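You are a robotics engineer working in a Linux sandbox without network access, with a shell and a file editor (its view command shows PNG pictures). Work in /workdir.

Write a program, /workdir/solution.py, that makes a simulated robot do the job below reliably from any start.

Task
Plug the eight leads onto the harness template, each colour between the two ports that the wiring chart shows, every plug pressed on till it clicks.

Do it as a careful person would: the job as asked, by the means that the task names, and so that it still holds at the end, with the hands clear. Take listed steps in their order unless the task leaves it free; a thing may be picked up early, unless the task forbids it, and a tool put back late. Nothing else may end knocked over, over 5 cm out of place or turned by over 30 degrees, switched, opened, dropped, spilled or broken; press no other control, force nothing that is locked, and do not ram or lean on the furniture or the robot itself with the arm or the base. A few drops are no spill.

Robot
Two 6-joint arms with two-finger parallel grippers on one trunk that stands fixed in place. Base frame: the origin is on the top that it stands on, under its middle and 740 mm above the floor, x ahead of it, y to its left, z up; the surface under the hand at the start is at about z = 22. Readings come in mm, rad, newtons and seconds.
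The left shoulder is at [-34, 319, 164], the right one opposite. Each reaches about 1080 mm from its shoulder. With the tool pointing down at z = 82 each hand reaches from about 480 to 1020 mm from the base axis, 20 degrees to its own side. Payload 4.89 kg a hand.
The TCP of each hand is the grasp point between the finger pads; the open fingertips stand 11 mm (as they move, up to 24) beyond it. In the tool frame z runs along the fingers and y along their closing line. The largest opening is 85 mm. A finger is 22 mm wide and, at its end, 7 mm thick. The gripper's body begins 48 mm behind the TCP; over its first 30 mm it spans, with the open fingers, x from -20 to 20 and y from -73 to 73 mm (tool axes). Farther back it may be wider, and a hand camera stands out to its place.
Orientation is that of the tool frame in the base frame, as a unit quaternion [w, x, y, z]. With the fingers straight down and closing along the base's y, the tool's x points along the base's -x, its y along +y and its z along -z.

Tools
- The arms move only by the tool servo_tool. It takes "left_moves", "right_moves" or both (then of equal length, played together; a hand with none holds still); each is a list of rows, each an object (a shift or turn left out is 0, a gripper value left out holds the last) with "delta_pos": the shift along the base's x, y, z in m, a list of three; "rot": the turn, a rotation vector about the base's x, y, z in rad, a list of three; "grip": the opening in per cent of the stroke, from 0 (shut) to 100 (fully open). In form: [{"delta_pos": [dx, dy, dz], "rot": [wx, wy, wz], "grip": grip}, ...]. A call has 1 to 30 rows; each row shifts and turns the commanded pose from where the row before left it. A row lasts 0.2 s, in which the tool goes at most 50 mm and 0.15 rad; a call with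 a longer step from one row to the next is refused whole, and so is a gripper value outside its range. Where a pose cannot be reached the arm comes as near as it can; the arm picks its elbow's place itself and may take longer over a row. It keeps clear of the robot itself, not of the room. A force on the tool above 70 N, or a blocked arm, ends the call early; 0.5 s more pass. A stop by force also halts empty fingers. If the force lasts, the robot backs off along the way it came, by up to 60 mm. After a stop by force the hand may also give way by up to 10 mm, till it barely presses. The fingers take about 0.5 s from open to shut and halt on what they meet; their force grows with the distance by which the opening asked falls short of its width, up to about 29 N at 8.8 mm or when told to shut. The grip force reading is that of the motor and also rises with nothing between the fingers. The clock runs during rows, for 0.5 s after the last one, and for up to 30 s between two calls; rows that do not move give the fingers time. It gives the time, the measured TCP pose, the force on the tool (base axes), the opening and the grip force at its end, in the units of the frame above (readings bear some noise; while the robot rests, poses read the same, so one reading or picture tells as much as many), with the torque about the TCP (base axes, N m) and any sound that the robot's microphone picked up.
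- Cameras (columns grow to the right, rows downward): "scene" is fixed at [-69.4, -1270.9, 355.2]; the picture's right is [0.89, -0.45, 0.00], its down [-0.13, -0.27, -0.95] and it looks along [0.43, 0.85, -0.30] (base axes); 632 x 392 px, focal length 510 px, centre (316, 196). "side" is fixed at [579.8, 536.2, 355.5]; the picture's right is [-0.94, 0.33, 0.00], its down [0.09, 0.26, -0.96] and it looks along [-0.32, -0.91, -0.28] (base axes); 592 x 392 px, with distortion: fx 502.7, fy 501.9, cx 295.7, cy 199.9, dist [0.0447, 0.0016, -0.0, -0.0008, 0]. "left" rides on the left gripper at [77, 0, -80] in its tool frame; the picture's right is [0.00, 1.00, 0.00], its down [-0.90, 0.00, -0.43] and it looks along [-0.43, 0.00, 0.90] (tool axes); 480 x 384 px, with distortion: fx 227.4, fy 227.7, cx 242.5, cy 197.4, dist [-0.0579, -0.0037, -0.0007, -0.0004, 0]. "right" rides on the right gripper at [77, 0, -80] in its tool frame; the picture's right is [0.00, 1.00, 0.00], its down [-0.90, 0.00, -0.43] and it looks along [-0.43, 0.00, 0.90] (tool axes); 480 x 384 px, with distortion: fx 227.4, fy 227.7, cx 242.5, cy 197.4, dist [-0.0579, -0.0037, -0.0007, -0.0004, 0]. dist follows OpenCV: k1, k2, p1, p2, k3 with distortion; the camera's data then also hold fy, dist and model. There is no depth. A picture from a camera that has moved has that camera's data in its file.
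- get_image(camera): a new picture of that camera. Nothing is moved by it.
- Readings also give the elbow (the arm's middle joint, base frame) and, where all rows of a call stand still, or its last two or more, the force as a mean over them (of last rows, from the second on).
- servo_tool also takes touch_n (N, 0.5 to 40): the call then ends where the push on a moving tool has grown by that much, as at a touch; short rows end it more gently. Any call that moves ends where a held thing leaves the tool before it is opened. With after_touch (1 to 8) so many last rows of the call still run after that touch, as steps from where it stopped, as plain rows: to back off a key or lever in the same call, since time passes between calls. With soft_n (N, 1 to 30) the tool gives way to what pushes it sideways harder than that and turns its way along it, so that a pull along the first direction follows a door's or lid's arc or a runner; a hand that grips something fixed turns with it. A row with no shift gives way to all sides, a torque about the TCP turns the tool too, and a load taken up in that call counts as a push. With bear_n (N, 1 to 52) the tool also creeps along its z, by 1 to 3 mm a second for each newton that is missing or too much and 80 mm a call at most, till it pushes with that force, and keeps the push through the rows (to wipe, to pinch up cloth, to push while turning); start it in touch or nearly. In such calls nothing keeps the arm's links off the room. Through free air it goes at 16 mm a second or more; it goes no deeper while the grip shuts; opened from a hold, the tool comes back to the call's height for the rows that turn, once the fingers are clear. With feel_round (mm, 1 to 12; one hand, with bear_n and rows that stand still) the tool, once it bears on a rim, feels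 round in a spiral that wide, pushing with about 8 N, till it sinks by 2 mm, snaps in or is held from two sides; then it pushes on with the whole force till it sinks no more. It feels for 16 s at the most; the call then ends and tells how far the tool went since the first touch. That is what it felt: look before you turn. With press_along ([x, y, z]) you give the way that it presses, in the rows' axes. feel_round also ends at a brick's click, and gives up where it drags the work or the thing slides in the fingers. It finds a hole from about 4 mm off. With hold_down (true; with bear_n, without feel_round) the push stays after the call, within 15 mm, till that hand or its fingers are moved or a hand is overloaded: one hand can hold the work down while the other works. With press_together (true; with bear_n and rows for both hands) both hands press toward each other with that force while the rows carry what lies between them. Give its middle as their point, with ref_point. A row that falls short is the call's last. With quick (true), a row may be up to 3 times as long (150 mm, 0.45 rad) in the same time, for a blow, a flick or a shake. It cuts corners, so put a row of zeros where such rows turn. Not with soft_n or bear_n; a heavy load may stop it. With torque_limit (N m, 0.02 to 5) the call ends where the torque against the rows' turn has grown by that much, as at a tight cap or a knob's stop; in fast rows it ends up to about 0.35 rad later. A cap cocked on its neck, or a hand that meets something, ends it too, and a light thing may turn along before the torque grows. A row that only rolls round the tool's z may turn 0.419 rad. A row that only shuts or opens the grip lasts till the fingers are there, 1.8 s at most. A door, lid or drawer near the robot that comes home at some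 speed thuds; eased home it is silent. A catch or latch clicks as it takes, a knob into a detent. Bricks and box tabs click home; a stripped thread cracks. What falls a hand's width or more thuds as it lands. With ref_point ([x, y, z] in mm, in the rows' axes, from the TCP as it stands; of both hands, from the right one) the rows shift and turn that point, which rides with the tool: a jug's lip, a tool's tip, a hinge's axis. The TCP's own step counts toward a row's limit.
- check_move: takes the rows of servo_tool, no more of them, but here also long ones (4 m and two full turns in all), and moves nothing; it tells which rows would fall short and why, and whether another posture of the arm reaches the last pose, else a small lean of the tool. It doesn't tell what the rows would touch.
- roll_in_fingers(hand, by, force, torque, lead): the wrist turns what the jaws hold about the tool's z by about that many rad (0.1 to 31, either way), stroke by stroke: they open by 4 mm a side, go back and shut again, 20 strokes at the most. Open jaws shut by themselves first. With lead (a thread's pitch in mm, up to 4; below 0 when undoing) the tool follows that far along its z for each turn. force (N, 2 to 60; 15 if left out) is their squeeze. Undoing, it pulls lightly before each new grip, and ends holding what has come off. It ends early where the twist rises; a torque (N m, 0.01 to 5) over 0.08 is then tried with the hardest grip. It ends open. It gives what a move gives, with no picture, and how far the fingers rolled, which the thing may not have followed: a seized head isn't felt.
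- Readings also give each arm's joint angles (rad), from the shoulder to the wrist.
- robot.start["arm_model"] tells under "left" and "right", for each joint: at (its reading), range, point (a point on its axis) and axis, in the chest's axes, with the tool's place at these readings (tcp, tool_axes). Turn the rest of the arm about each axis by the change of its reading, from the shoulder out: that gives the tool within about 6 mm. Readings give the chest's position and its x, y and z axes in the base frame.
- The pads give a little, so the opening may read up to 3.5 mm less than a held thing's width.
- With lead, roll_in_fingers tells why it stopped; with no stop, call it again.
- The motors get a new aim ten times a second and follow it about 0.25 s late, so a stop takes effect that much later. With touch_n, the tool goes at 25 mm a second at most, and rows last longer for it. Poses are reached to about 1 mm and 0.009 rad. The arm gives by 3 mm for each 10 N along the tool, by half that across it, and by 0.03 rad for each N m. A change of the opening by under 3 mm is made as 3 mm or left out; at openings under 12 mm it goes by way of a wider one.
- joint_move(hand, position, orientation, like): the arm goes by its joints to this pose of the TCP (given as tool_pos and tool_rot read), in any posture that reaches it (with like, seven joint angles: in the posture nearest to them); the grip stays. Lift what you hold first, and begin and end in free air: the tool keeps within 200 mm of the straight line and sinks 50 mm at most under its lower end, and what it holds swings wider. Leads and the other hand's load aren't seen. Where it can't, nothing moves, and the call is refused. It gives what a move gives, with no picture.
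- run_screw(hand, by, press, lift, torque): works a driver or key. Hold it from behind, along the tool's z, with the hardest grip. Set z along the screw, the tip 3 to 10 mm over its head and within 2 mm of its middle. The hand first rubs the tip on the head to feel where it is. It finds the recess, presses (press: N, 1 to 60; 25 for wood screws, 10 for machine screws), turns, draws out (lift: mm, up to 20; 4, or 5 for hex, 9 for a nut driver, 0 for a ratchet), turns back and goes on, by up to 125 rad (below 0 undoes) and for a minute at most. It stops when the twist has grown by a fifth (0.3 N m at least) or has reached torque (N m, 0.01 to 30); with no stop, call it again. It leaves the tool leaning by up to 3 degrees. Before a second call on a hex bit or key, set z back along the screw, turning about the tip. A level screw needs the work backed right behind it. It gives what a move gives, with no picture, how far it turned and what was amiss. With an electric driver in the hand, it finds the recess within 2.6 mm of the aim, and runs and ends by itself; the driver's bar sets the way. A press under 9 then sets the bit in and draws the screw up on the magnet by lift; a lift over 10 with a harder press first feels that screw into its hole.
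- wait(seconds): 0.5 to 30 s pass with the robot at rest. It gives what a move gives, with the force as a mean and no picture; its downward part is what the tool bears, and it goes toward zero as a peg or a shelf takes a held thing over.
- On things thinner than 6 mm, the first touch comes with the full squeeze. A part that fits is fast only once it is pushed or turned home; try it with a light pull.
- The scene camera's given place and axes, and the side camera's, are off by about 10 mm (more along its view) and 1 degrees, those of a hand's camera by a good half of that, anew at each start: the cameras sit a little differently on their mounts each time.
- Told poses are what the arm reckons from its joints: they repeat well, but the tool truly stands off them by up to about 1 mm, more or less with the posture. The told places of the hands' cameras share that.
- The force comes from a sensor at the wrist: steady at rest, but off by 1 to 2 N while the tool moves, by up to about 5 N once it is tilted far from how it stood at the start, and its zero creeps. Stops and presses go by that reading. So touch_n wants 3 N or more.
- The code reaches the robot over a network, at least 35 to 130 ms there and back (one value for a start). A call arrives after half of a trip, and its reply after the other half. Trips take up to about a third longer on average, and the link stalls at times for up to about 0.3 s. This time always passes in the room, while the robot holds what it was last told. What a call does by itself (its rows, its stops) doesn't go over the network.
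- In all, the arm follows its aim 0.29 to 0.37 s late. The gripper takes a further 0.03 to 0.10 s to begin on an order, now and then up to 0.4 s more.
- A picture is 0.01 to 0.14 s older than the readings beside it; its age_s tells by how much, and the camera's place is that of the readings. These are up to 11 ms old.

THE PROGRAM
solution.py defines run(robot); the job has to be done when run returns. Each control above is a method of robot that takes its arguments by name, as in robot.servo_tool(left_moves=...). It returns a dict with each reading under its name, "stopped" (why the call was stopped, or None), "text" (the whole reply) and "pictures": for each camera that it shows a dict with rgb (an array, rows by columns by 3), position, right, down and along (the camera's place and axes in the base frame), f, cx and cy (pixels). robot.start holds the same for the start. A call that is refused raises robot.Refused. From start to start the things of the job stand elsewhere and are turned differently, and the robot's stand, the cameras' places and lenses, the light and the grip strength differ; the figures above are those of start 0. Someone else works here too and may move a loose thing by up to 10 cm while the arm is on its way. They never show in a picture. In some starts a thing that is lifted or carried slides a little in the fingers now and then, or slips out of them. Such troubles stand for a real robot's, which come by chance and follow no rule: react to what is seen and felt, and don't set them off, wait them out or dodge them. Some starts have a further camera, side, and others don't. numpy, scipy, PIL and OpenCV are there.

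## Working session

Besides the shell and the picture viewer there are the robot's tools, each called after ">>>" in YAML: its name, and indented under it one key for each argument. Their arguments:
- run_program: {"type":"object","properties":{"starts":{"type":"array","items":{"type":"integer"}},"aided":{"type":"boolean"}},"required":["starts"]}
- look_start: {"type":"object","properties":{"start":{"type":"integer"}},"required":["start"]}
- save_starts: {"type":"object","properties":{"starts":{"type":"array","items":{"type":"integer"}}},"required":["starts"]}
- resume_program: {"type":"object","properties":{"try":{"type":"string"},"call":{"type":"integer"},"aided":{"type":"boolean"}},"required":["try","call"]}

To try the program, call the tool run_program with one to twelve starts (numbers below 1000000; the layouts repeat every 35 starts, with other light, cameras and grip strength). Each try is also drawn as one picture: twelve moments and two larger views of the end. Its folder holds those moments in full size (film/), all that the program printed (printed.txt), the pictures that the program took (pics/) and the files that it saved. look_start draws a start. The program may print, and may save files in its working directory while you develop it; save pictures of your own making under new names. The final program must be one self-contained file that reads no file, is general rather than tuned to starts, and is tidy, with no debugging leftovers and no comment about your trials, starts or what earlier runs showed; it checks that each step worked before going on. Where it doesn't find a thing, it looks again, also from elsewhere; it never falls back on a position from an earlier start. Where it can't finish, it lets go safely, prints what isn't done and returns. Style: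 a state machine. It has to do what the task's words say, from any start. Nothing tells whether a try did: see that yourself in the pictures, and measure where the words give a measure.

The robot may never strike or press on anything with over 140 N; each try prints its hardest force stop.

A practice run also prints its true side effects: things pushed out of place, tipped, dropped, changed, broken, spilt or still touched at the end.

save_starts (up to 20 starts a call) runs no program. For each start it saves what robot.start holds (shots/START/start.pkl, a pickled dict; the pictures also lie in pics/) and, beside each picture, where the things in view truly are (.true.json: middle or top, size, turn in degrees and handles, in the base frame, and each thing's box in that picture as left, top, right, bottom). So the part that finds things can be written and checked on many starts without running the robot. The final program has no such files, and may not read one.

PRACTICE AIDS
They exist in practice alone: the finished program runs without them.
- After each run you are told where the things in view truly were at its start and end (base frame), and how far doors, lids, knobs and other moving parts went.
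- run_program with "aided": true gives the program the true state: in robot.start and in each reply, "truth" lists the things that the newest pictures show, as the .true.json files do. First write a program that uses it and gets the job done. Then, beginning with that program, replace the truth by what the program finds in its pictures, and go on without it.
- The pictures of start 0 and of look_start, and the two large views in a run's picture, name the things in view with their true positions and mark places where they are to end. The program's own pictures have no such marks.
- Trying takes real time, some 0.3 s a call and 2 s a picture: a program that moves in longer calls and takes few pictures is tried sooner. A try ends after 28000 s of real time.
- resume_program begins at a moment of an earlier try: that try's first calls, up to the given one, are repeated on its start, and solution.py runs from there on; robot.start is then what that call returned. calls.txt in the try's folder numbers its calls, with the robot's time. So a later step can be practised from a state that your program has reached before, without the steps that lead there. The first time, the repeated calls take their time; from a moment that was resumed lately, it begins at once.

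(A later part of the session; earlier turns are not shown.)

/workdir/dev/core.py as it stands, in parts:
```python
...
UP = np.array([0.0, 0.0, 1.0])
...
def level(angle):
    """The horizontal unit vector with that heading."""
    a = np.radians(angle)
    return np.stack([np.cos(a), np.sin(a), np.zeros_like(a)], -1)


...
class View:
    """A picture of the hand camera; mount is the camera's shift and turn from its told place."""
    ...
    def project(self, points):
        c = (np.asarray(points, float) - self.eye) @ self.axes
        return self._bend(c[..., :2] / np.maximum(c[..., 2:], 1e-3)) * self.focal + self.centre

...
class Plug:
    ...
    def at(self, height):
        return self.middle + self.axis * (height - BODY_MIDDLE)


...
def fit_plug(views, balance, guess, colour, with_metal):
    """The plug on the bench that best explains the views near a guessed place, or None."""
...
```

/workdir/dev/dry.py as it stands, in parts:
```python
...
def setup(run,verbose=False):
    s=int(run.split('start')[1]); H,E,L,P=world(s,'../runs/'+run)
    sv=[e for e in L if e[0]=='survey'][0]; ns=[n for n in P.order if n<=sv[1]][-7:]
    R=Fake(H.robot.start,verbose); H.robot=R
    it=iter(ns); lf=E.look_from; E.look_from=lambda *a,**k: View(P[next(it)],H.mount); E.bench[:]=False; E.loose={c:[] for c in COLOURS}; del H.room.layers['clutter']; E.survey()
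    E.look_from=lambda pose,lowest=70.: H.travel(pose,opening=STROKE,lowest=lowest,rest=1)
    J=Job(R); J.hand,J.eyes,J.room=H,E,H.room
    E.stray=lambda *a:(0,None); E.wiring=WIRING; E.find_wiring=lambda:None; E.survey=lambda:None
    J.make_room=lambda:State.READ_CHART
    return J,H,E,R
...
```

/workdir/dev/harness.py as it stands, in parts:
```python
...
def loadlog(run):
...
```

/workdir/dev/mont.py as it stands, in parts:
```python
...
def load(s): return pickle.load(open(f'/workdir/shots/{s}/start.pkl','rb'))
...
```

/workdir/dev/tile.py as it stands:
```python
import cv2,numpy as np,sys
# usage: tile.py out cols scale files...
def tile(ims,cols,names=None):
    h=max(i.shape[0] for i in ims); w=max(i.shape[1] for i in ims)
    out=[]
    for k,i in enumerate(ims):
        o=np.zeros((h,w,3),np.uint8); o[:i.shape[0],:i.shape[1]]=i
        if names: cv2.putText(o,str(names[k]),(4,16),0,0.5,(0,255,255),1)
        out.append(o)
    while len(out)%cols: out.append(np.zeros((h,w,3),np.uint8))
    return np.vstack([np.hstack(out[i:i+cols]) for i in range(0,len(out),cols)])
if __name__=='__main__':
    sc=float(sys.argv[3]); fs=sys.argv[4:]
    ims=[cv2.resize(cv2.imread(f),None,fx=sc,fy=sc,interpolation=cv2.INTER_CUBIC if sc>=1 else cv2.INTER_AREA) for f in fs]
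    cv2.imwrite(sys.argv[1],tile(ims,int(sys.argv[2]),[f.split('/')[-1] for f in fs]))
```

```bash
cd /workdir/dev; cat > ex.py <<'E'
import sys,cv2,numpy as np,core
from core import *
from harness import loadlog
from tile import tile
# usage: ex.py run:n ... -> the three exam views (with fit) of the last planned plug before call n, and the next snap
ims=[]
def crop(v,p,half,f=None,txt='',S=200):
    c=v.project(p); r=half*227/np.linalg.norm(p-v.eye); s=S/2/r
    im=cv2.warpAffine(v.rgb[:,:,::-1].copy(),np.array([[s,0,S/2-s*c[0]],[0,s,S/2-s*c[1]]]),(S,S),flags=cv2.INTER_CUBIC)
    if im.mean()<90: im=np.clip(im*(95/im.mean()),0,255).astype(np.uint8)
    if f is not None:
        pts=[f.at(h)+(level(np.arange(0,360,30.))*r)@f.axes.T for h,r in ((0,7),(20,8))]+[f.at(13)+np.outer([9,11.5,14],f.stub)]
        for q,col in zip(pts,((255,255,0),(0,255,255),(255,0,255))):
            for k in (v.project(q)-c)*s+S/2: cv2.circle(im,tuple(int(round(u)) for u in k),1,col,-1)
    cv2.putText(im,txt,(3,13),0,0.45,(255,255,255),1); return im
if __name__=='__main__':
  for a in sys.argv[1:]:
    run,ns=a.split(':'); L,P=loadlog('../runs/'+run.replace('_','_start')); mount=[e[2][1] for e in L if e[0]=='cal'][0]
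    for n in map(int,ns.split(',')):
        pl=[e for e in L if e[0]=='plan' and e[1]<=n][-1]; f=pl[2][1]
        ex=[e for e in L if e[0]=='exam' and e[1]<=pl[1] and e[2][3] is not None and np.allclose(e[2][3].middle,f.middle)][-1]
        ims+=[crop(View(P[k],mount),f.middle,32,f,f'{run[4:]} {k} t{f.tilt:.0f}') for k in ex[2][2]]
        k=min(k for k in P.order if k>pl[1]); ims.append(crop(View(P[k],mount),f.middle,32,f,f'{k} b{pl[2][2].pitch:.0f} w{P[k]["state"]["right_opening"]}'))
  cv2.imwrite('a.png',tile(ims,8))
E
python ex.py 017_35:649 017_40:1119 017_46:1053,1105 017_51:1037,1085 017_37:657 017_38:354,580 017_47:173
```

```text
(no output)
```

View /workdir/dev/a.png

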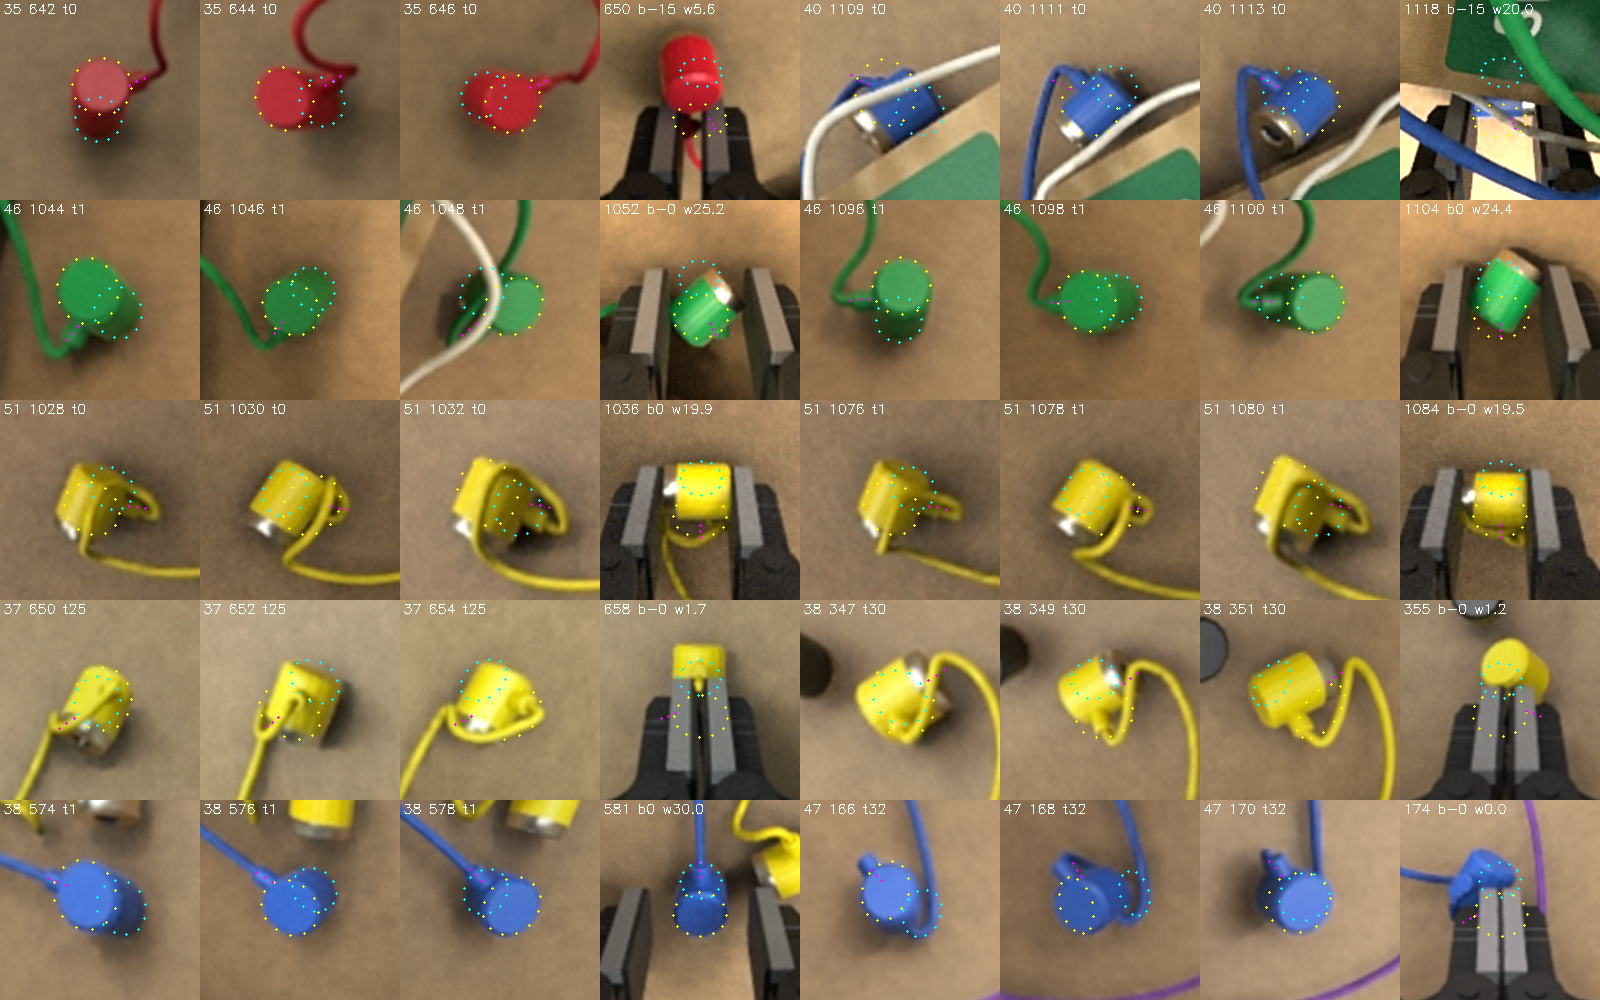

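```bash
cd /workdir/dev; cat > reg.py <<'E'
import sys,glob,pickle,numpy as np,core,os
from core import *
from harness import loadlog
def collect(runs):
    out=[]
    for r in runs:
        try: L,P=loadlog(r); board,mount,bal=[e[2] for e in L if e[0]=='cal'][0]
        except Exception: continue
        for e in L:
            if e[0]!='exam': continue
            c,p,ns,f=e[2]; tr=[t for n in ns for t in P[n]['truth'] or [] if t['name']==c+' plug' and np.linalg.norm((np.array(t['centre'])-p)[:2])<22 and t['centre'][2]<25]
            if tr: out.append(dict(run=r,n=e[1],c=c,p=p,pics=[{k:v for k,v in P[n].items() if k not in('truth','state')} for n in ns],mount=mount,bal=bal,t=tr[-1]))
            P.clear()
    return out
def fit(d):
    views=[View(p,d['mount']) for p in d['pics']]; fits=[]
    for m in (False,True):
        f=core.fit_plug(views,d['bal'],d['p'],d['c'],m); fits+=[f] if f and f.match>0.45 else []
        if fits and fits[0].match>0.75: break
    f=max(fits,key=lambda f:f.match,default=None)
    if f: f.patches=f.results=None
    return f
def judge(d,f):
    if f is None: return 'none',None
    e=f.at(10)-d['t']['centre']; dt=abs(f.tilt-d['t']['tilt'])
    return ('tilt' if dt>18 else 'pos' if np.linalg.norm(e[:2])>2.8 else 'ok'),e
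if __name__=='__main__':
    if sys.argv[1]=='make':
        D=collect(sorted(sum([glob.glob(f'../runs/{r}_*') for r in sys.argv[2:]],[]))); 
        rng=np.random.default_rng(0); D=[d for d in D if d['t']['tilt']>5 or rng.random()<0.45]
        pickle.dump(D,open('/tmp/reg.pkl','wb')); print(len(D))
    else:
        import multiprocessing,collections
        D=pickle.load(open('/tmp/reg.pkl','rb'))
        def one(i): return fit(D[i])
        with multiprocessing.Pool(2) as pool: F=pool.map(one,range(len(D)))
        J=[judge(d,f) for d,f in zip(D,F)]; pickle.dump(F,open('/tmp/fits.pkl','wb'))
        for name,lo,hi in (('stand',0,8),('lean',8,65),('lie',65,115),('head',115,181)):
            sel=[i for i,d in enumerate(D) if lo<=d['t']['tilt']<hi]
            print(name,dict(collections.Counter(J[i][0] for i in sel)),[f"{i}{D[i]['c'][:3]}:{J[i][0]}" for i in sel if J[i][0]!='ok'][:30])
        ax=np.array([(J[i][1]@F[i].axis,J[i][1]@np.cross(UP,F[i].axis),J[i][1][2]) for i,d in enumerate(D) if J[i][0]=='ok' and 80<d['t']['tilt']<100])
        print('lying err along/side/up',ax.mean(0).round(2),ax.std(0).round(2),np.percentile(abs(ax[:,0]),[50,90,97]).round(1))
E
export OMP_NUM_THREADS=1 OPENBLAS_NUM_THREADS=1; python reg.py make 015 017; time python reg.py run
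```

```text
302
stand {'pos': 46, 'ok': 36} ['3whi:pos', '6whi:pos', '7gre:pos', '11whi:pos', '19pur:pos', '21whi:pos', '25whi:pos', '26yel:pos', '30pur:pos', '35blu:pos', '38yel:pos', '40blu:pos', '44pur:pos', '53gre:pos', '57whi:pos', '58whi:pos', '61gre:pos', '62pur:pos', '65blu:pos', '72pur:pos', '75pur:pos', '80whi:pos', '87gre:pos', '94whi:pos', '114blu:pos', '136pur:pos', '147blu:pos', '166gre:pos', '173whi:pos', '185gre:pos']
lean {'pos': 13, 'ok': 7, 'tilt': 2} ['2blu:pos', '10yel:pos', '16gre:pos', '37gre:pos', '52pur:pos', '60blu:pos', '86pur:pos', '93yel:pos', '97whi:pos', '174yel:pos', '188gre:pos', '193blu:tilt', '194blu:tilt', '257whi:pos', '273gre:pos']
lie {'pos': 94, 'ok': 80, 'tilt': 7} ['0blu:pos', '1blu:pos', '4whi:pos', '5whi:pos', '8yel:pos', '9pur:pos', '14blu:pos', '17pur:pos', '18pur:pos', '20yel:pos', '23whi:pos', '24whi:pos', '28yel:pos', '31pur:pos', '32pur:pos', '33pur:pos', '34pur:pos', '42pur:pos', '43pur:pos', '45whi:pos', '46whi:pos', '51pur:pos', '54yel:pos', '63blu:pos', '64blu:pos', '74pur:pos', '77whi:pos', '78whi:pos', '79whi:pos', '85pur:pos']
head {'ok': 7, 'pos': 4, 'none': 5, 'tilt': 1} ['99yel:pos', '132blu:none', '133blu:none', '134blu:none', '137blu:none', '138blu:tilt', '232gre:none', '247yel:pos', '250yel:pos', '262yel:pos']
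lying err along/side/up [-0.1 -0.9 -0. ] [1.  1.4 1.5] [0.9 1.6 1.9]
real	1m42.457s
user	3m15.082s
sys	0m0.834s
```

```bash
cd /workdir; ls; cat solution.py; cd dev; ls; wc -l parts/*; cat build.py final.py
```

```text
dev
pics
runs
shots
solution.py
start0
import os; os.environ['OMP_NUM_THREADS']=os.environ['OPENBLAS_NUM_THREADS']='1'
import sys; sys.path.insert(0,'/workdir/dev')
import core, harness
run=harness.guarded(core.run)
H.npy
__pycache__
a.png
b.png
b108.png
b65.png
ba0.py
build.py
cal010.pkl
cal_all.py
cam.py
ch1.py
cm.py
cm2.py
cm3.py
cm4.py
col.py
core.py
crops.py
crops2.py
dry.py
e1.py
e2.py
e3.py
e4.py
e5.py
e6.py
e7.py
e8.py
ed.py
ex.py
f1.py
f2.py
f3.py
f4.py
f5.py
final.py
final_solution.py
fs.py
harness.py
hv.py
kin.py
lib.py
m0.png
m1.png
m16.png
m2.png
mont.py
mv.py
parts
parts_017
pv.py
q0.pkl
q1.py
reg.py
sn2.py
snaps.py
st1.py
st2.py
stereo.py
stub.py
t1.py
t10.py
t11.py
t12.py
t13.py
t14.py
t15.py
t16.py
t17.py
t18.py
t19.py
t2.py
t20.py
t21.py
t22.py
t23.py
t24.out
t24.py
t3.py
t4.py
t5.py
t6.py
t7.py
t8.py
t9.py
tile.py
tr.py
viz.py
wk.py
zv.py
   157 parts/p1_base.py
   272 parts/p2_colour.py
   183 parts/p3_board.py
   279 parts/p4_arm.py
   275 parts/p5_look.py
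   344 parts/p6_plan.py
   474 parts/p7_job.py
  1984 total
import glob,sys
def source(): return ''.join(open(f).read() for f in sorted(glob.glob('/workdir/dev/parts/p*.py')))
if __name__=='__main__':
    open('/workdir/dev/core.py','w').write(source())
import build
text=''.join(l for l in build.source().splitlines(True) if not l.rstrip().endswith('#D'))
open('/workdir/dev/final_solution.py','w').write(text)
```

```bash
cd /workdir/dev; cat parts/p1_base.py parts/p2_colour.py
```

```text
"""Plugs the eight leads onto the harness template as the wiring chart shows.

Lengths are in mm, angles in degrees unless a name says otherwise, places in the base frame.
The right hand does the work and its camera the looking; the left hand keeps out of the way.
A pose is [x, y, z, yaw, pitch] of the point midway between the shut fingertips.
"""
import contextlib
import itertools
from dataclasses import dataclass, field
from enum import Enum, auto

import cv2
import numpy as np
from scipy.ndimage import gaussian_filter1d, map_coordinates
from scipy.optimize import brentq, least_squares, linear_sum_assignment
from scipy.spatial.transform import Rotation

# ---------------------------------------------------------------- the things

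# Template, in its own frame: origin in the middle of its top, x toward the pickups.
PORTS = {
    "battery": (-96, -156), "jack": (-96, -72), "tone": (-96, 6),
    "volume out": (-96, 72), "volume t": (-96, 114), "volume in": (-96, 156),
    "preamp 9v": (-20, -156), "preamp out": (-20, -114), "preamp in": (-20, -72),
    "switch out": (-20, 30), "switch b": (-20, 72), "switch m": (-20, 114), "switch n": (-20, 156),
    "bridge": (58, -122), "middle": (58, 0), "neck": (58, 122),
}
OUTLINE = (-131, 132, -186, 186)
PANELS = [(-124, -52, 50, 178), (-46, 26, 8, 178), (-46, 26, -178, -50)]
PARTS = [(-80, -52, -167, -109), (-80, -53, -86, -57), (-78, -54, -6, 18), (-78, -54, 66, 90),
         (7, 21, 40, 102), (7, 20, -172, -127),
         (87, 113, -164, -80), (87, 113, -42, 42), (87, 113, 80, 164)]
LEVER = (10, 18, 66, 76)
BOARD_TOP, PARTS_TOP, LEVER_TOP = 22.0, 41.0, 52.0
DISC_RADIUS, DISC_TOP, PIN_TOP = 9.0, 26.0, 34.1

# Plug: heights count from its mouth; the cord leaves it sideways through a stub.
RADIUS, HEIGHT, COLLAR_RADIUS, COLLAR_HEIGHT = 8.0, 20.0, 7.0, 4.0
BODY_MIDDLE = (HEIGHT + COLLAR_HEIGHT) / 2
STUB_HEIGHT, STUB_RADIUS, STUB_REACH, CORD_RADIUS = 13.0, 2.3, 14.0, 1.3

# Lead: how much longer it is than its ports are apart, how far out its hanging end swings from the held one,
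# and how far that end is dragged to stand it up.
SLACK, OVERHANG, DRAG = 108.0, 37.0, 30.0

# Gripper.
TIP, STROKE, FINGER_HALF_WIDTH, FINGER_THICKNESS = 24.3, 85.0, 11.0, 7.0
UP = np.array([0.0, 0.0, 1.0])

RELEASE = 26.0                             # the opening that lets go of a plug
HOVER = 36.0                               # the height of a plug's mouth over its port before it goes on
PUSH, HARDEST_PUSH = 32.0, 48.0            # N: on a plug in the fingers, and on its top
PATIENCE, ALL_PATIENCE = 12, 50            # the setbacks after which a lead is left, and the whole job
TUNE = {"gap": 0.5, "finals": (74, 66)}
PARKED = np.array([400.0, 400.0, 380.0])   # where the left hand waits


# ---------------------------------------------------------------- geometry

def unit(v):
    return v / (np.linalg.norm(v, axis=-1, keepdims=True) + 1e-9)


def wrap(angle):
    return (angle + 180.0) % 360.0 - 180.0


def heading(v):
    return np.degrees(np.arctan2(v[..., 1], v[..., 0]))


def level(angle):
    """The horizontal unit vector with that heading."""
    a = np.radians(angle)
    return np.stack([np.cos(a), np.sin(a), np.zeros_like(a)], -1)


def spin(angle):
    return Rotation.from_euler("z", angle, degrees=True).as_matrix()


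def tool_axes(pose):
    """Columns x, y, z of the tool. With pitch above 0 the wrist leans toward the yaw's heading."""
    pose = np.asarray(pose, float)
    ahead, pitch = level(pose[..., 3]), np.radians(pose[..., 4:5])
    return np.stack([-ahead * np.cos(pitch) + UP * np.sin(pitch), np.cross(UP, ahead),
                     -ahead * np.sin(pitch) - UP * np.cos(pitch)], -1)


def shifted(pose, by):
    return np.r_[pose[:3] + by, pose[3:]]


def segment_distance(points, a, b):
    along = b - a
    share = np.clip(((points - a) * along).sum(-1) / ((along * along).sum(-1) + 1e-9), 0, 1)
    return np.linalg.norm(points - a - share[..., None] * along, axis=-1)


def ramp(value, low, high):
    return np.clip((value - low) / (high - low), 0, 1)


def disc(radius):
    r = int(np.ceil(radius))
    return (np.hypot(*np.mgrid[-r:r + 1, -r:r + 1]) <= radius + 0.01).astype(np.uint8)


class View:
    """A picture of the hand camera; mount is the camera's shift and turn from its told place."""

    def __init__(self, picture, mount=None):
        self.picture, self.rgb = picture, picture["rgb"]
        u, _, vt = np.linalg.svd(np.array([picture[k] for k in ("right", "down", "along")], float).T)
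        mount = np.zeros(6) if mount is None else mount
        self.eye = np.array(picture["position"], float) + u @ vt @ mount[:3]
        self.axes = u @ vt @ Rotation.from_rotvec(mount[3:]).as_matrix()
        self.focal = np.array([picture["f"], picture.get("fy", picture["f"])])
        self.centre = np.array([picture["cx"], picture["cy"]])
        self.lens = np.array(picture.get("dist", np.zeros(5)), float)

    def _bend(self, p):
        k1, k2, p1, p2, k3 = self.lens
        x, y = p[..., 0], p[..., 1]
        r2 = np.minimum(x * x + y * y, 3.0)
        gain = 1 + r2 * (k1 + r2 * (k2 + r2 * k3))
        return np.stack([x * gain + 2 * p1 * x * y + p2 * (r2 + 2 * x * x),
                         y * gain + 2 * p2 * x * y + p1 * (r2 + 2 * y * y)], -1)

    def project(self, points):
        c = (np.asarray(points, float) - self.eye) @ self.axes
        return self._bend(c[..., :2] / np.maximum(c[..., 2:], 1e-3)) * self.focal + self.centre

    def ray(self, pixels):
        bent = (np.asarray(pixels, float) - self.centre) / self.focal
        p = bent
        for _ in range(10):
            p = p + bent - self._bend(p)
        return unit(np.concatenate([p, np.ones_like(p[..., :1])], -1) @ self.axes.T)

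    def at_height(self, pixels, z):
        ray = self.ray(pixels)
        return self.eye + ray * (z - self.eye[2]) / ray[..., 2:]

    def sample(self, points, image=None):
        """The picture's values at a grid of points."""
        pixels = np.clip(self.project(points), -9, 999).astype(np.float32)
        image = self.rgb if image is None else image
        return cv2.remap(image, pixels[..., 0], pixels[..., 1], cv2.INTER_LINEAR)

    def shows(self, points):
        """Whether points fall in the part of the picture that the open fingers leave free."""
        column, row = np.moveaxis(self.project(points), -1, 0)
        height, width = self.rgb.shape[:2]
        free = (row < 212) | ((row < 340) & (abs(column - self.centre[0]) < 55))
        return free & (row > 2) & (row < height - 3) & (column > 2) & (column < width - 3)


# ---------------------------------------------------------------- colours

WOOD = np.array([150.0, 120.0, 92.0], np.float32)
# Where each lead's colour lies from the bench's own in the plane of chroma().
HUES = {"red": (120, -110), "orange": (115, -20), "yellow": (115, 72), "green": (-118, 145),
        "blue": (-190, -32), "purple": (-80, -72)}
PLUG_HUES = {"red": 317, "orange": 350, "yellow": 35, "green": 131, "blue": 189, "purple": 210}
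GREY = (-52, 0)
COLOURS = list(HUES) + ["white", "black"]
# By what share a cord of each colour changes the bench's red, green and blue.
CORD_TINTS = np.array([(1, -37, -32), (10, -14, -33), (25, 33, -22), (-34, -12, -20), (-38, -25, 27), (-19, -30, 20),
                       (25, 42, 70), (-40, -42, -40)], np.float32) / 100


def chroma(rgb):
    """Hue and saturation of a white-balanced image as a vector from the colour of wood."""
    rgb = rgb + WOOD * 0.05
    share = rgb / rgb.sum(-1, keepdims=True) - WOOD / WOOD.sum()
    return np.stack([(share[..., 0] - share[..., 2]) * 350, share[..., 1] * 600], -1)


def toward(tint, hue):
    """How far a tint goes toward a hue and how far it strays, as shares of that hue."""
    hue = np.array(hue, np.float32) / np.dot(hue, hue)
    return tint @ hue, abs(tint[..., 0] * hue[1] - tint[..., 1] * hue[0])


def likeness(rgb, ground, colour, close=False):
    """0 to 1 for each pixel: how much it looks like a lead of that colour on that ground."""
    tint = chroma(rgb)
    if colour in HUES:
        along, astray = toward(tint, HUES[colour])
        along = along * ramp(astray - 0.15 * along, 0.25, 0.1)
        if not close:
            return ramp(along, 0.15, 0.6)
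        brightness = np.clip(rgb.sum(-1) / ground.sum(-1), 0.75, 1.5)
        full = np.clip(np.percentile(along, 97), 0.6, 1.3)
        return ramp(np.minimum(along / full, 1 - (1 - along / full) * brightness), 0.2, 0.75)
    plain = ramp(np.linalg.norm(tint - np.array(GREY) * 0.6, axis=-1), 85, 55)
    if colour == "white":
        paler = (rgb[..., 2] / ground[..., 2] - 1) * ramp(toward(tint, GREY)[0], 0.0, 0.4) * plain
        full = np.clip(np.percentile(paler, 97), 0.4, 1.6) if close else 0.7
        return ramp(paler / full, 0.15, 0.8)
    darker = rgb[..., 0] / ground[..., 0]
    grey = ramp(toward(tint, GREY)[0], 0.3, 0.8) * ramp(darker, 1.0, 0.8)
    return np.maximum(ramp(darker, 0.72, 0.38), grey) * plain


def could_be(tone, colour):
    """Whether a white-balanced tone may be that of a plug of that colour."""
    tint = chroma(tone)
    if colour not in HUES:
        return np.linalg.norm(tint) < 78 and tint[0] < -15
    return colour == min(PLUG_HUES, key=lambda other: abs(wrap(PLUG_HUES[other] - heading(tint))))


def cord_share(change, colour, others):
    """How much of a cord of that colour each pixel holds, where it may be mixed with one of the others."""
    own, shares, misfits = CORD_TINTS[COLOURS.index(colour)], [], []
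    for other in others:
        pair = np.array([own, CORD_TINTS[COLOURS.index(other)]])
        second = np.maximum(change @ np.linalg.pinv(pair)[:, 1:], 0)
        first = np.maximum((change - second * pair[1]) @ own / (own @ own), 0)
        shares.append(first)
        misfits.append(np.linalg.norm(change - first[..., None] * own - second * pair[1], axis=-1) + 0.03 * first)
    return np.take_along_axis(np.array(shares), np.argmin(misfits, 0)[None], 0)[0]


def ground_of(rgb, span):
    """The image with everything narrower than about half the span (pixels) taken out."""
    step = max(int(span / 15), 1)
    small = np.clip(rgb[::step, ::step] * 0.7, 1, 255).astype(np.uint8)
    smooth = cv2.medianBlur(small, 15).astype(np.float32) / 0.7
    return cv2.resize(smooth, rgb.shape[1::-1], interpolation=cv2.INTER_LINEAR)


# ---------------------------------------------------------------- plugs in pictures

@dataclass
class Plug:
    """A plug's place: the middle of its body, and its axes (stub, sideways, mouth to top)."""
    middle: np.ndarray
    axes: np.ndarray
    match: float = 1.0

    @property
    def stub(self):
        return self.axes[:, 0]

    @property
    def axis(self):
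        return self.axes[:, 2]

    @property
    def tilt(self):
        return np.degrees(np.arccos(np.clip(self.axis[2], -1, 1)))

    def at(self, height):
        return self.middle + self.axis * (height - BODY_MIDDLE)


def plug_axes(stub, axis):
    side = unit(np.cross(axis, stub))
    return np.stack([np.cross(side, axis), side, axis], -1)


class Patch:
    """A view redrawn as if aimed straight at one point, for comparing it with a plug's outline."""
    STEP, HALF = 0.8, 26

    def __init__(self, view, balance, point, colour):
        self.eye, self.range = view.eye, np.linalg.norm(point - view.eye)
        self.along = unit(point - view.eye)
        right = unit(np.cross(view.axes[:, 1], self.along))
        self.across = np.stack([right, np.cross(self.along, right)], -1)
        wide = np.moveaxis(np.mgrid[-45:46, -45:46][::-1], 0, -1) * self.STEP
        points = point + wide @ self.across.T
        rgb = view.sample(points, view.rgb.astype(np.float32)) * balance
        rgb = cv2.GaussianBlur(rgb, (0, 0), 0.6)
        ground = ground_of(rgb, 75)
        inner = (slice(45 - self.HALF, 46 + self.HALF),) * 2
        self.rgb, self.points, self.grid = rgb[inner], points[inner], wide[inner].astype(np.float32)
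        body = likeness(rgb, ground, colour, close=True)[inner].astype(np.float32)
        self.body = cv2.morphologyEx(body, cv2.MORPH_CLOSE, disc(1.5))
        along, astray = toward(chroma(self.rgb), GREY)
        along -= np.clip(toward(chroma(ground[inner]), GREY)[0], 0, 0.5)
        shiny = ramp(self.rgb[..., 2] / ground[inner][..., 2], 1.0, 1.5)
        self.metal = np.maximum(ramp(along, 0.15, 0.6) * (colour != "black"), shiny)
        self.metal = (self.metal * ramp(astray, 0.6, 0.3) * (1 - self.body)).astype(np.float32)
        self.valid = view.shows(self.points)
        self.near = self.valid & (np.linalg.norm(self.grid, axis=-1) < 20.5)
        self.colour = colour

    def blob_ray(self, with_metal):
        """The ray through the plug-sized blob nearest to the patch's middle, or None."""
        solid = cv2.GaussianBlur((self.body + with_metal * self.metal) * self.valid, (0, 0), 1.0) > 0.45
        solid = cv2.morphologyEx(solid.astype(np.uint8), cv2.MORPH_CLOSE, disc(2))
        count, _, stats, centres = cv2.connectedComponentsWithStats(
            cv2.morphologyEx(solid, cv2.MORPH_OPEN, disc(5)))
        centres = [(centres[i] - self.HALF) * self.STEP for i in range(1, count)
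                   if stats[i, cv2.CC_STAT_AREA] * self.STEP ** 2 < 620]
        if not centres:
            return None
        return unit(self.along * self.range + self.across @ min(centres, key=np.linalg.norm))

    def _flat(self, points):
        scale = self.range / ((points - self.eye) @ self.along)[:, None]
        return ((points - self.eye) @ self.across * scale).astype(np.float32), scale.astype(np.float32)

    def _cylinder(self, grid, start, end, radius):
        """Distance of the grid's points from the outlines of cylinders."""
        (a, scale_a), (b, scale_b) = self._flat(start), self._flat(end)
        length = np.linalg.norm(b - a, axis=1, keepdims=True) + 1e-6
        way = (b - a + 1e-6) / np.linalg.norm(b - a + 1e-6, axis=1, keepdims=True)
        normal = way[:, ::-1] * np.float32([-1, 1])
        s = way @ grid.T - (way * a).sum(1, keepdims=True)
        t = abs(normal @ grid.T - (normal * a).sum(1, keepdims=True))
        width = radius * (scale_a + (scale_b - scale_a) * np.clip(s / length, 0, 1))
        distance = np.maximum(t - width, np.maximum(-s, s - length))
        for centre, offset, r in ((start, s, radius * scale_a), (end, s - length, radius * scale_b)):
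            facing = abs((unit(end - start) * unit(centre - self.eye)).sum(1, keepdims=True))
            minor = r * np.maximum(facing, 0.08).astype(np.float32)
            p, q = offset / minor, t / r
            g = np.sqrt(p * p + q * q) + 1e-6
            rim = (g - 1) * g / (np.sqrt((p / minor) ** 2 + (q / r) ** 2) + 1e-7)
            distance = np.minimum(distance, np.maximum(rim, t - r))
        return distance

    def outline(self, middles, axes, swell, keep):
        """What share of each kept pixel plugs' coloured parts, their collars and their lit parts would cover."""
        grid, stub, axis = self.grid[keep], axes[:, :, 0], axes[:, :, 2]
        mouth = middles - axis * BODY_MIDDLE
        shoulder, root, top = (mouth + axis * height for height in (COLLAR_HEIGHT, STUB_HEIGHT, HEIGHT))

        def cover(*cylinder):
            return np.clip(0.5 + (np.float32(swell)[:, None] - self._cylinder(grid, *cylinder)) / 2.0, 0, 1)
        body, collar = cover(shoulder, top, RADIUS), cover(mouth, shoulder, COLLAR_RADIUS)
        neck = np.maximum(cover(root, root + stub * STUB_REACH, STUB_RADIUS),
                          cover(root, root + stub * (STUB_REACH + 4), CORD_RADIUS))
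        coloured = lit = np.maximum(body, neck)
        if self.colour == "white":
            ridge, upright = 4 * unit(UP - axis * axis[:, 2:]), ramp(axis[:, 2:], 0.5, 0.8)
            lit = (upright * cover(top - axis * 0.2, top, RADIUS)
                   + ramp(abs(axis[:, 2:]), 0.8, 0.5) * cover(shoulder + axis + ridge, top - axis + ridge, 4.5))
            lit = np.maximum(lit, 0.6 * neck * (1 - body))
        mouth_first = ((axis * unit(middles - self.eye)).sum(1) > 0)[:, None]
        in_front = np.where(mouth_first, 1 - collar, 1)
        return coloured * in_front, np.where(mouth_first, collar, collar * (1 - coloured)), lit * in_front

    def misfit(self, middles, axes, swell, sparse=False):
        keep = self.near & (np.indices(self.near.shape) % 2 == 0).all(0) if sparse else self.near
        coloured, collar, lit = self.outline(middles, axes, swell, keep)
        body, metal = self.body[keep], self.metal[keep]
        shaded = (coloured - lit) * (0.15 + 0.6 * body)
        if self.colour not in HUES:
            lit = lit + shaded + collar * (0.15 + 0.5 * body)
        return np.concatenate([lit - body, 0.6 * (0.6 * collar - metal) * (1 - (shaded > 0) * coloured)], 1)


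def lowest_point(middles, axes):
    rise = axes[..., 2, 2]
    lean = np.sqrt(np.maximum(1 - rise * rise, 0) + 1e-4)
    body = -abs(rise) * (HEIGHT - BODY_MIDDLE) - lean * RADIUS
    stub = axes[..., 2, 0] * STUB_REACH + rise * (STUB_HEIGHT - BODY_MIDDLE) - CORD_RADIUS
    return middles[..., 2] + np.min([body, stub, -rise * BODY_MIDDLE - lean * COLLAR_RADIUS], 0)


def descend(residuals, start, steps, rounds=14):
    """Damped least squares for a function that takes many guesses at once; gives (cost, guess)."""
    x, damping = np.array(start, float), 0.05
    cost = np.inf
    for _ in range(rounds):
        r = residuals(np.vstack([x, x + np.diag(steps)])).astype(float)
        slope = r[1:] - r[0]
        normal = slope @ slope.T
        tries = [x - steps * np.linalg.solve(normal + (d * np.diag(normal).mean() + 1e-9) * np.eye(len(x)),
                                             slope @ r[0]) * gain
                 for d, gain in ((damping * 0.1, 2.0), (damping * 0.1, 1.0), (damping, 1.0), (damping * 20, 1.0))]
        costs = (residuals(np.array(tries)).astype(float) ** 2).sum(1)
        cost = r[0] @ r[0]
        if costs.min() > cost - 0.02:
            break
        x, cost = tries[costs.argmin()], costs.min()
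    return cost, x


def fit_plug(views, balance, guess, colour, with_metal):
    """The plug on the bench that best explains the views near a guessed place, or None."""
    for _ in range(2):
        patches = [Patch(v, balance, guess, colour) for v in views]
        rays = [(p.eye, p.blob_ray(with_metal)) for p in patches]
        rays = [(eye, np.eye(3) - np.outer(r, r)) for eye, r in rays if r is not None]
        if len(rays) < 2:
            return None
        guess = np.linalg.solve(sum(m for _, m in rays) + 0.003 * np.eye(3),
                                sum(m @ eye for eye, m in rays) + 0.003 * guess)
    patches = [Patch(v, balance, guess, colour) for v in views]
    tones = np.vstack([p.rgb[p.valid & (p.body > 0.5) & (np.linalg.norm(p.grid, axis=-1) < 10)] for p in patches])
    if not len(tones) or colour != "black" and not could_be(np.median(tones, 0), colour):
        return None
    turns = level(np.arange(0, 360, 15.0))
    families = [[plug_axes(t, UP) for t in turns], [plug_axes(t, -UP) for t in turns],
                [plug_axes(np.cross(UP, t) * np.cos(r) + UP * np.sin(r), t)
                 for t in turns for r in np.radians([-15, 40, 90, 140, 195])]]
    results = []
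    for family, keep in zip(families, (1, 1, 4)):
        family = np.array(family)
        middles, swell = np.tile(guess, (len(family), 1)), np.zeros(len(family))
        costs = sum((p.misfit(middles, family, swell, True) ** 2).sum(1) for p in patches)
        seeds = []
        for axes in family[np.argsort(costs)]:
            if len(seeds) < keep and all(np.trace(axes.T @ s) < 2.0 for s in seeds):
                seeds.append(axes)
        if keep > 1:
            seeds.append(seeds[0] * [1, -1, -1])
        for seed in seeds:
            def residuals(x, seed=seed):
                axes = Rotation.from_rotvec(x[:, 3:6]).as_matrix() @ seed
                rest = lowest_point(x[:, :3], axes)
                askew = axes[:, 2:, 2] * axes[:, :2, 2]
                priors = np.column_stack([x[:, 6] * 2, 3 * np.minimum(rest, 0) + 7 * np.tanh(np.maximum(rest, 0) / 4),
                                          7 * askew / np.hypot(0.1, np.linalg.norm(askew, axis=1, keepdims=True))])
                return np.hstack([p.misfit(x[:, :3], axes, x[:, 6]) for p in patches] + [priors])
            cost, x = descend(residuals, np.r_[guess, np.zeros(4)], np.r_[[0.2] * 3, [0.025] * 3, 0.1])
            results.append((cost, Plug(x[:3], Rotation.from_rotvec(x[3:6]).as_matrix() @ seed)))
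    cost, plug = min(results, key=lambda r: r[0])
    blank = sum((p.body ** 2 + (0.6 * p.metal) ** 2)[p.near].sum() for p in patches)
    plug.match = 1 - cost / (blank + 1e-6)
    plug.results, plug.patches = results, patches  #D
    return plug
```

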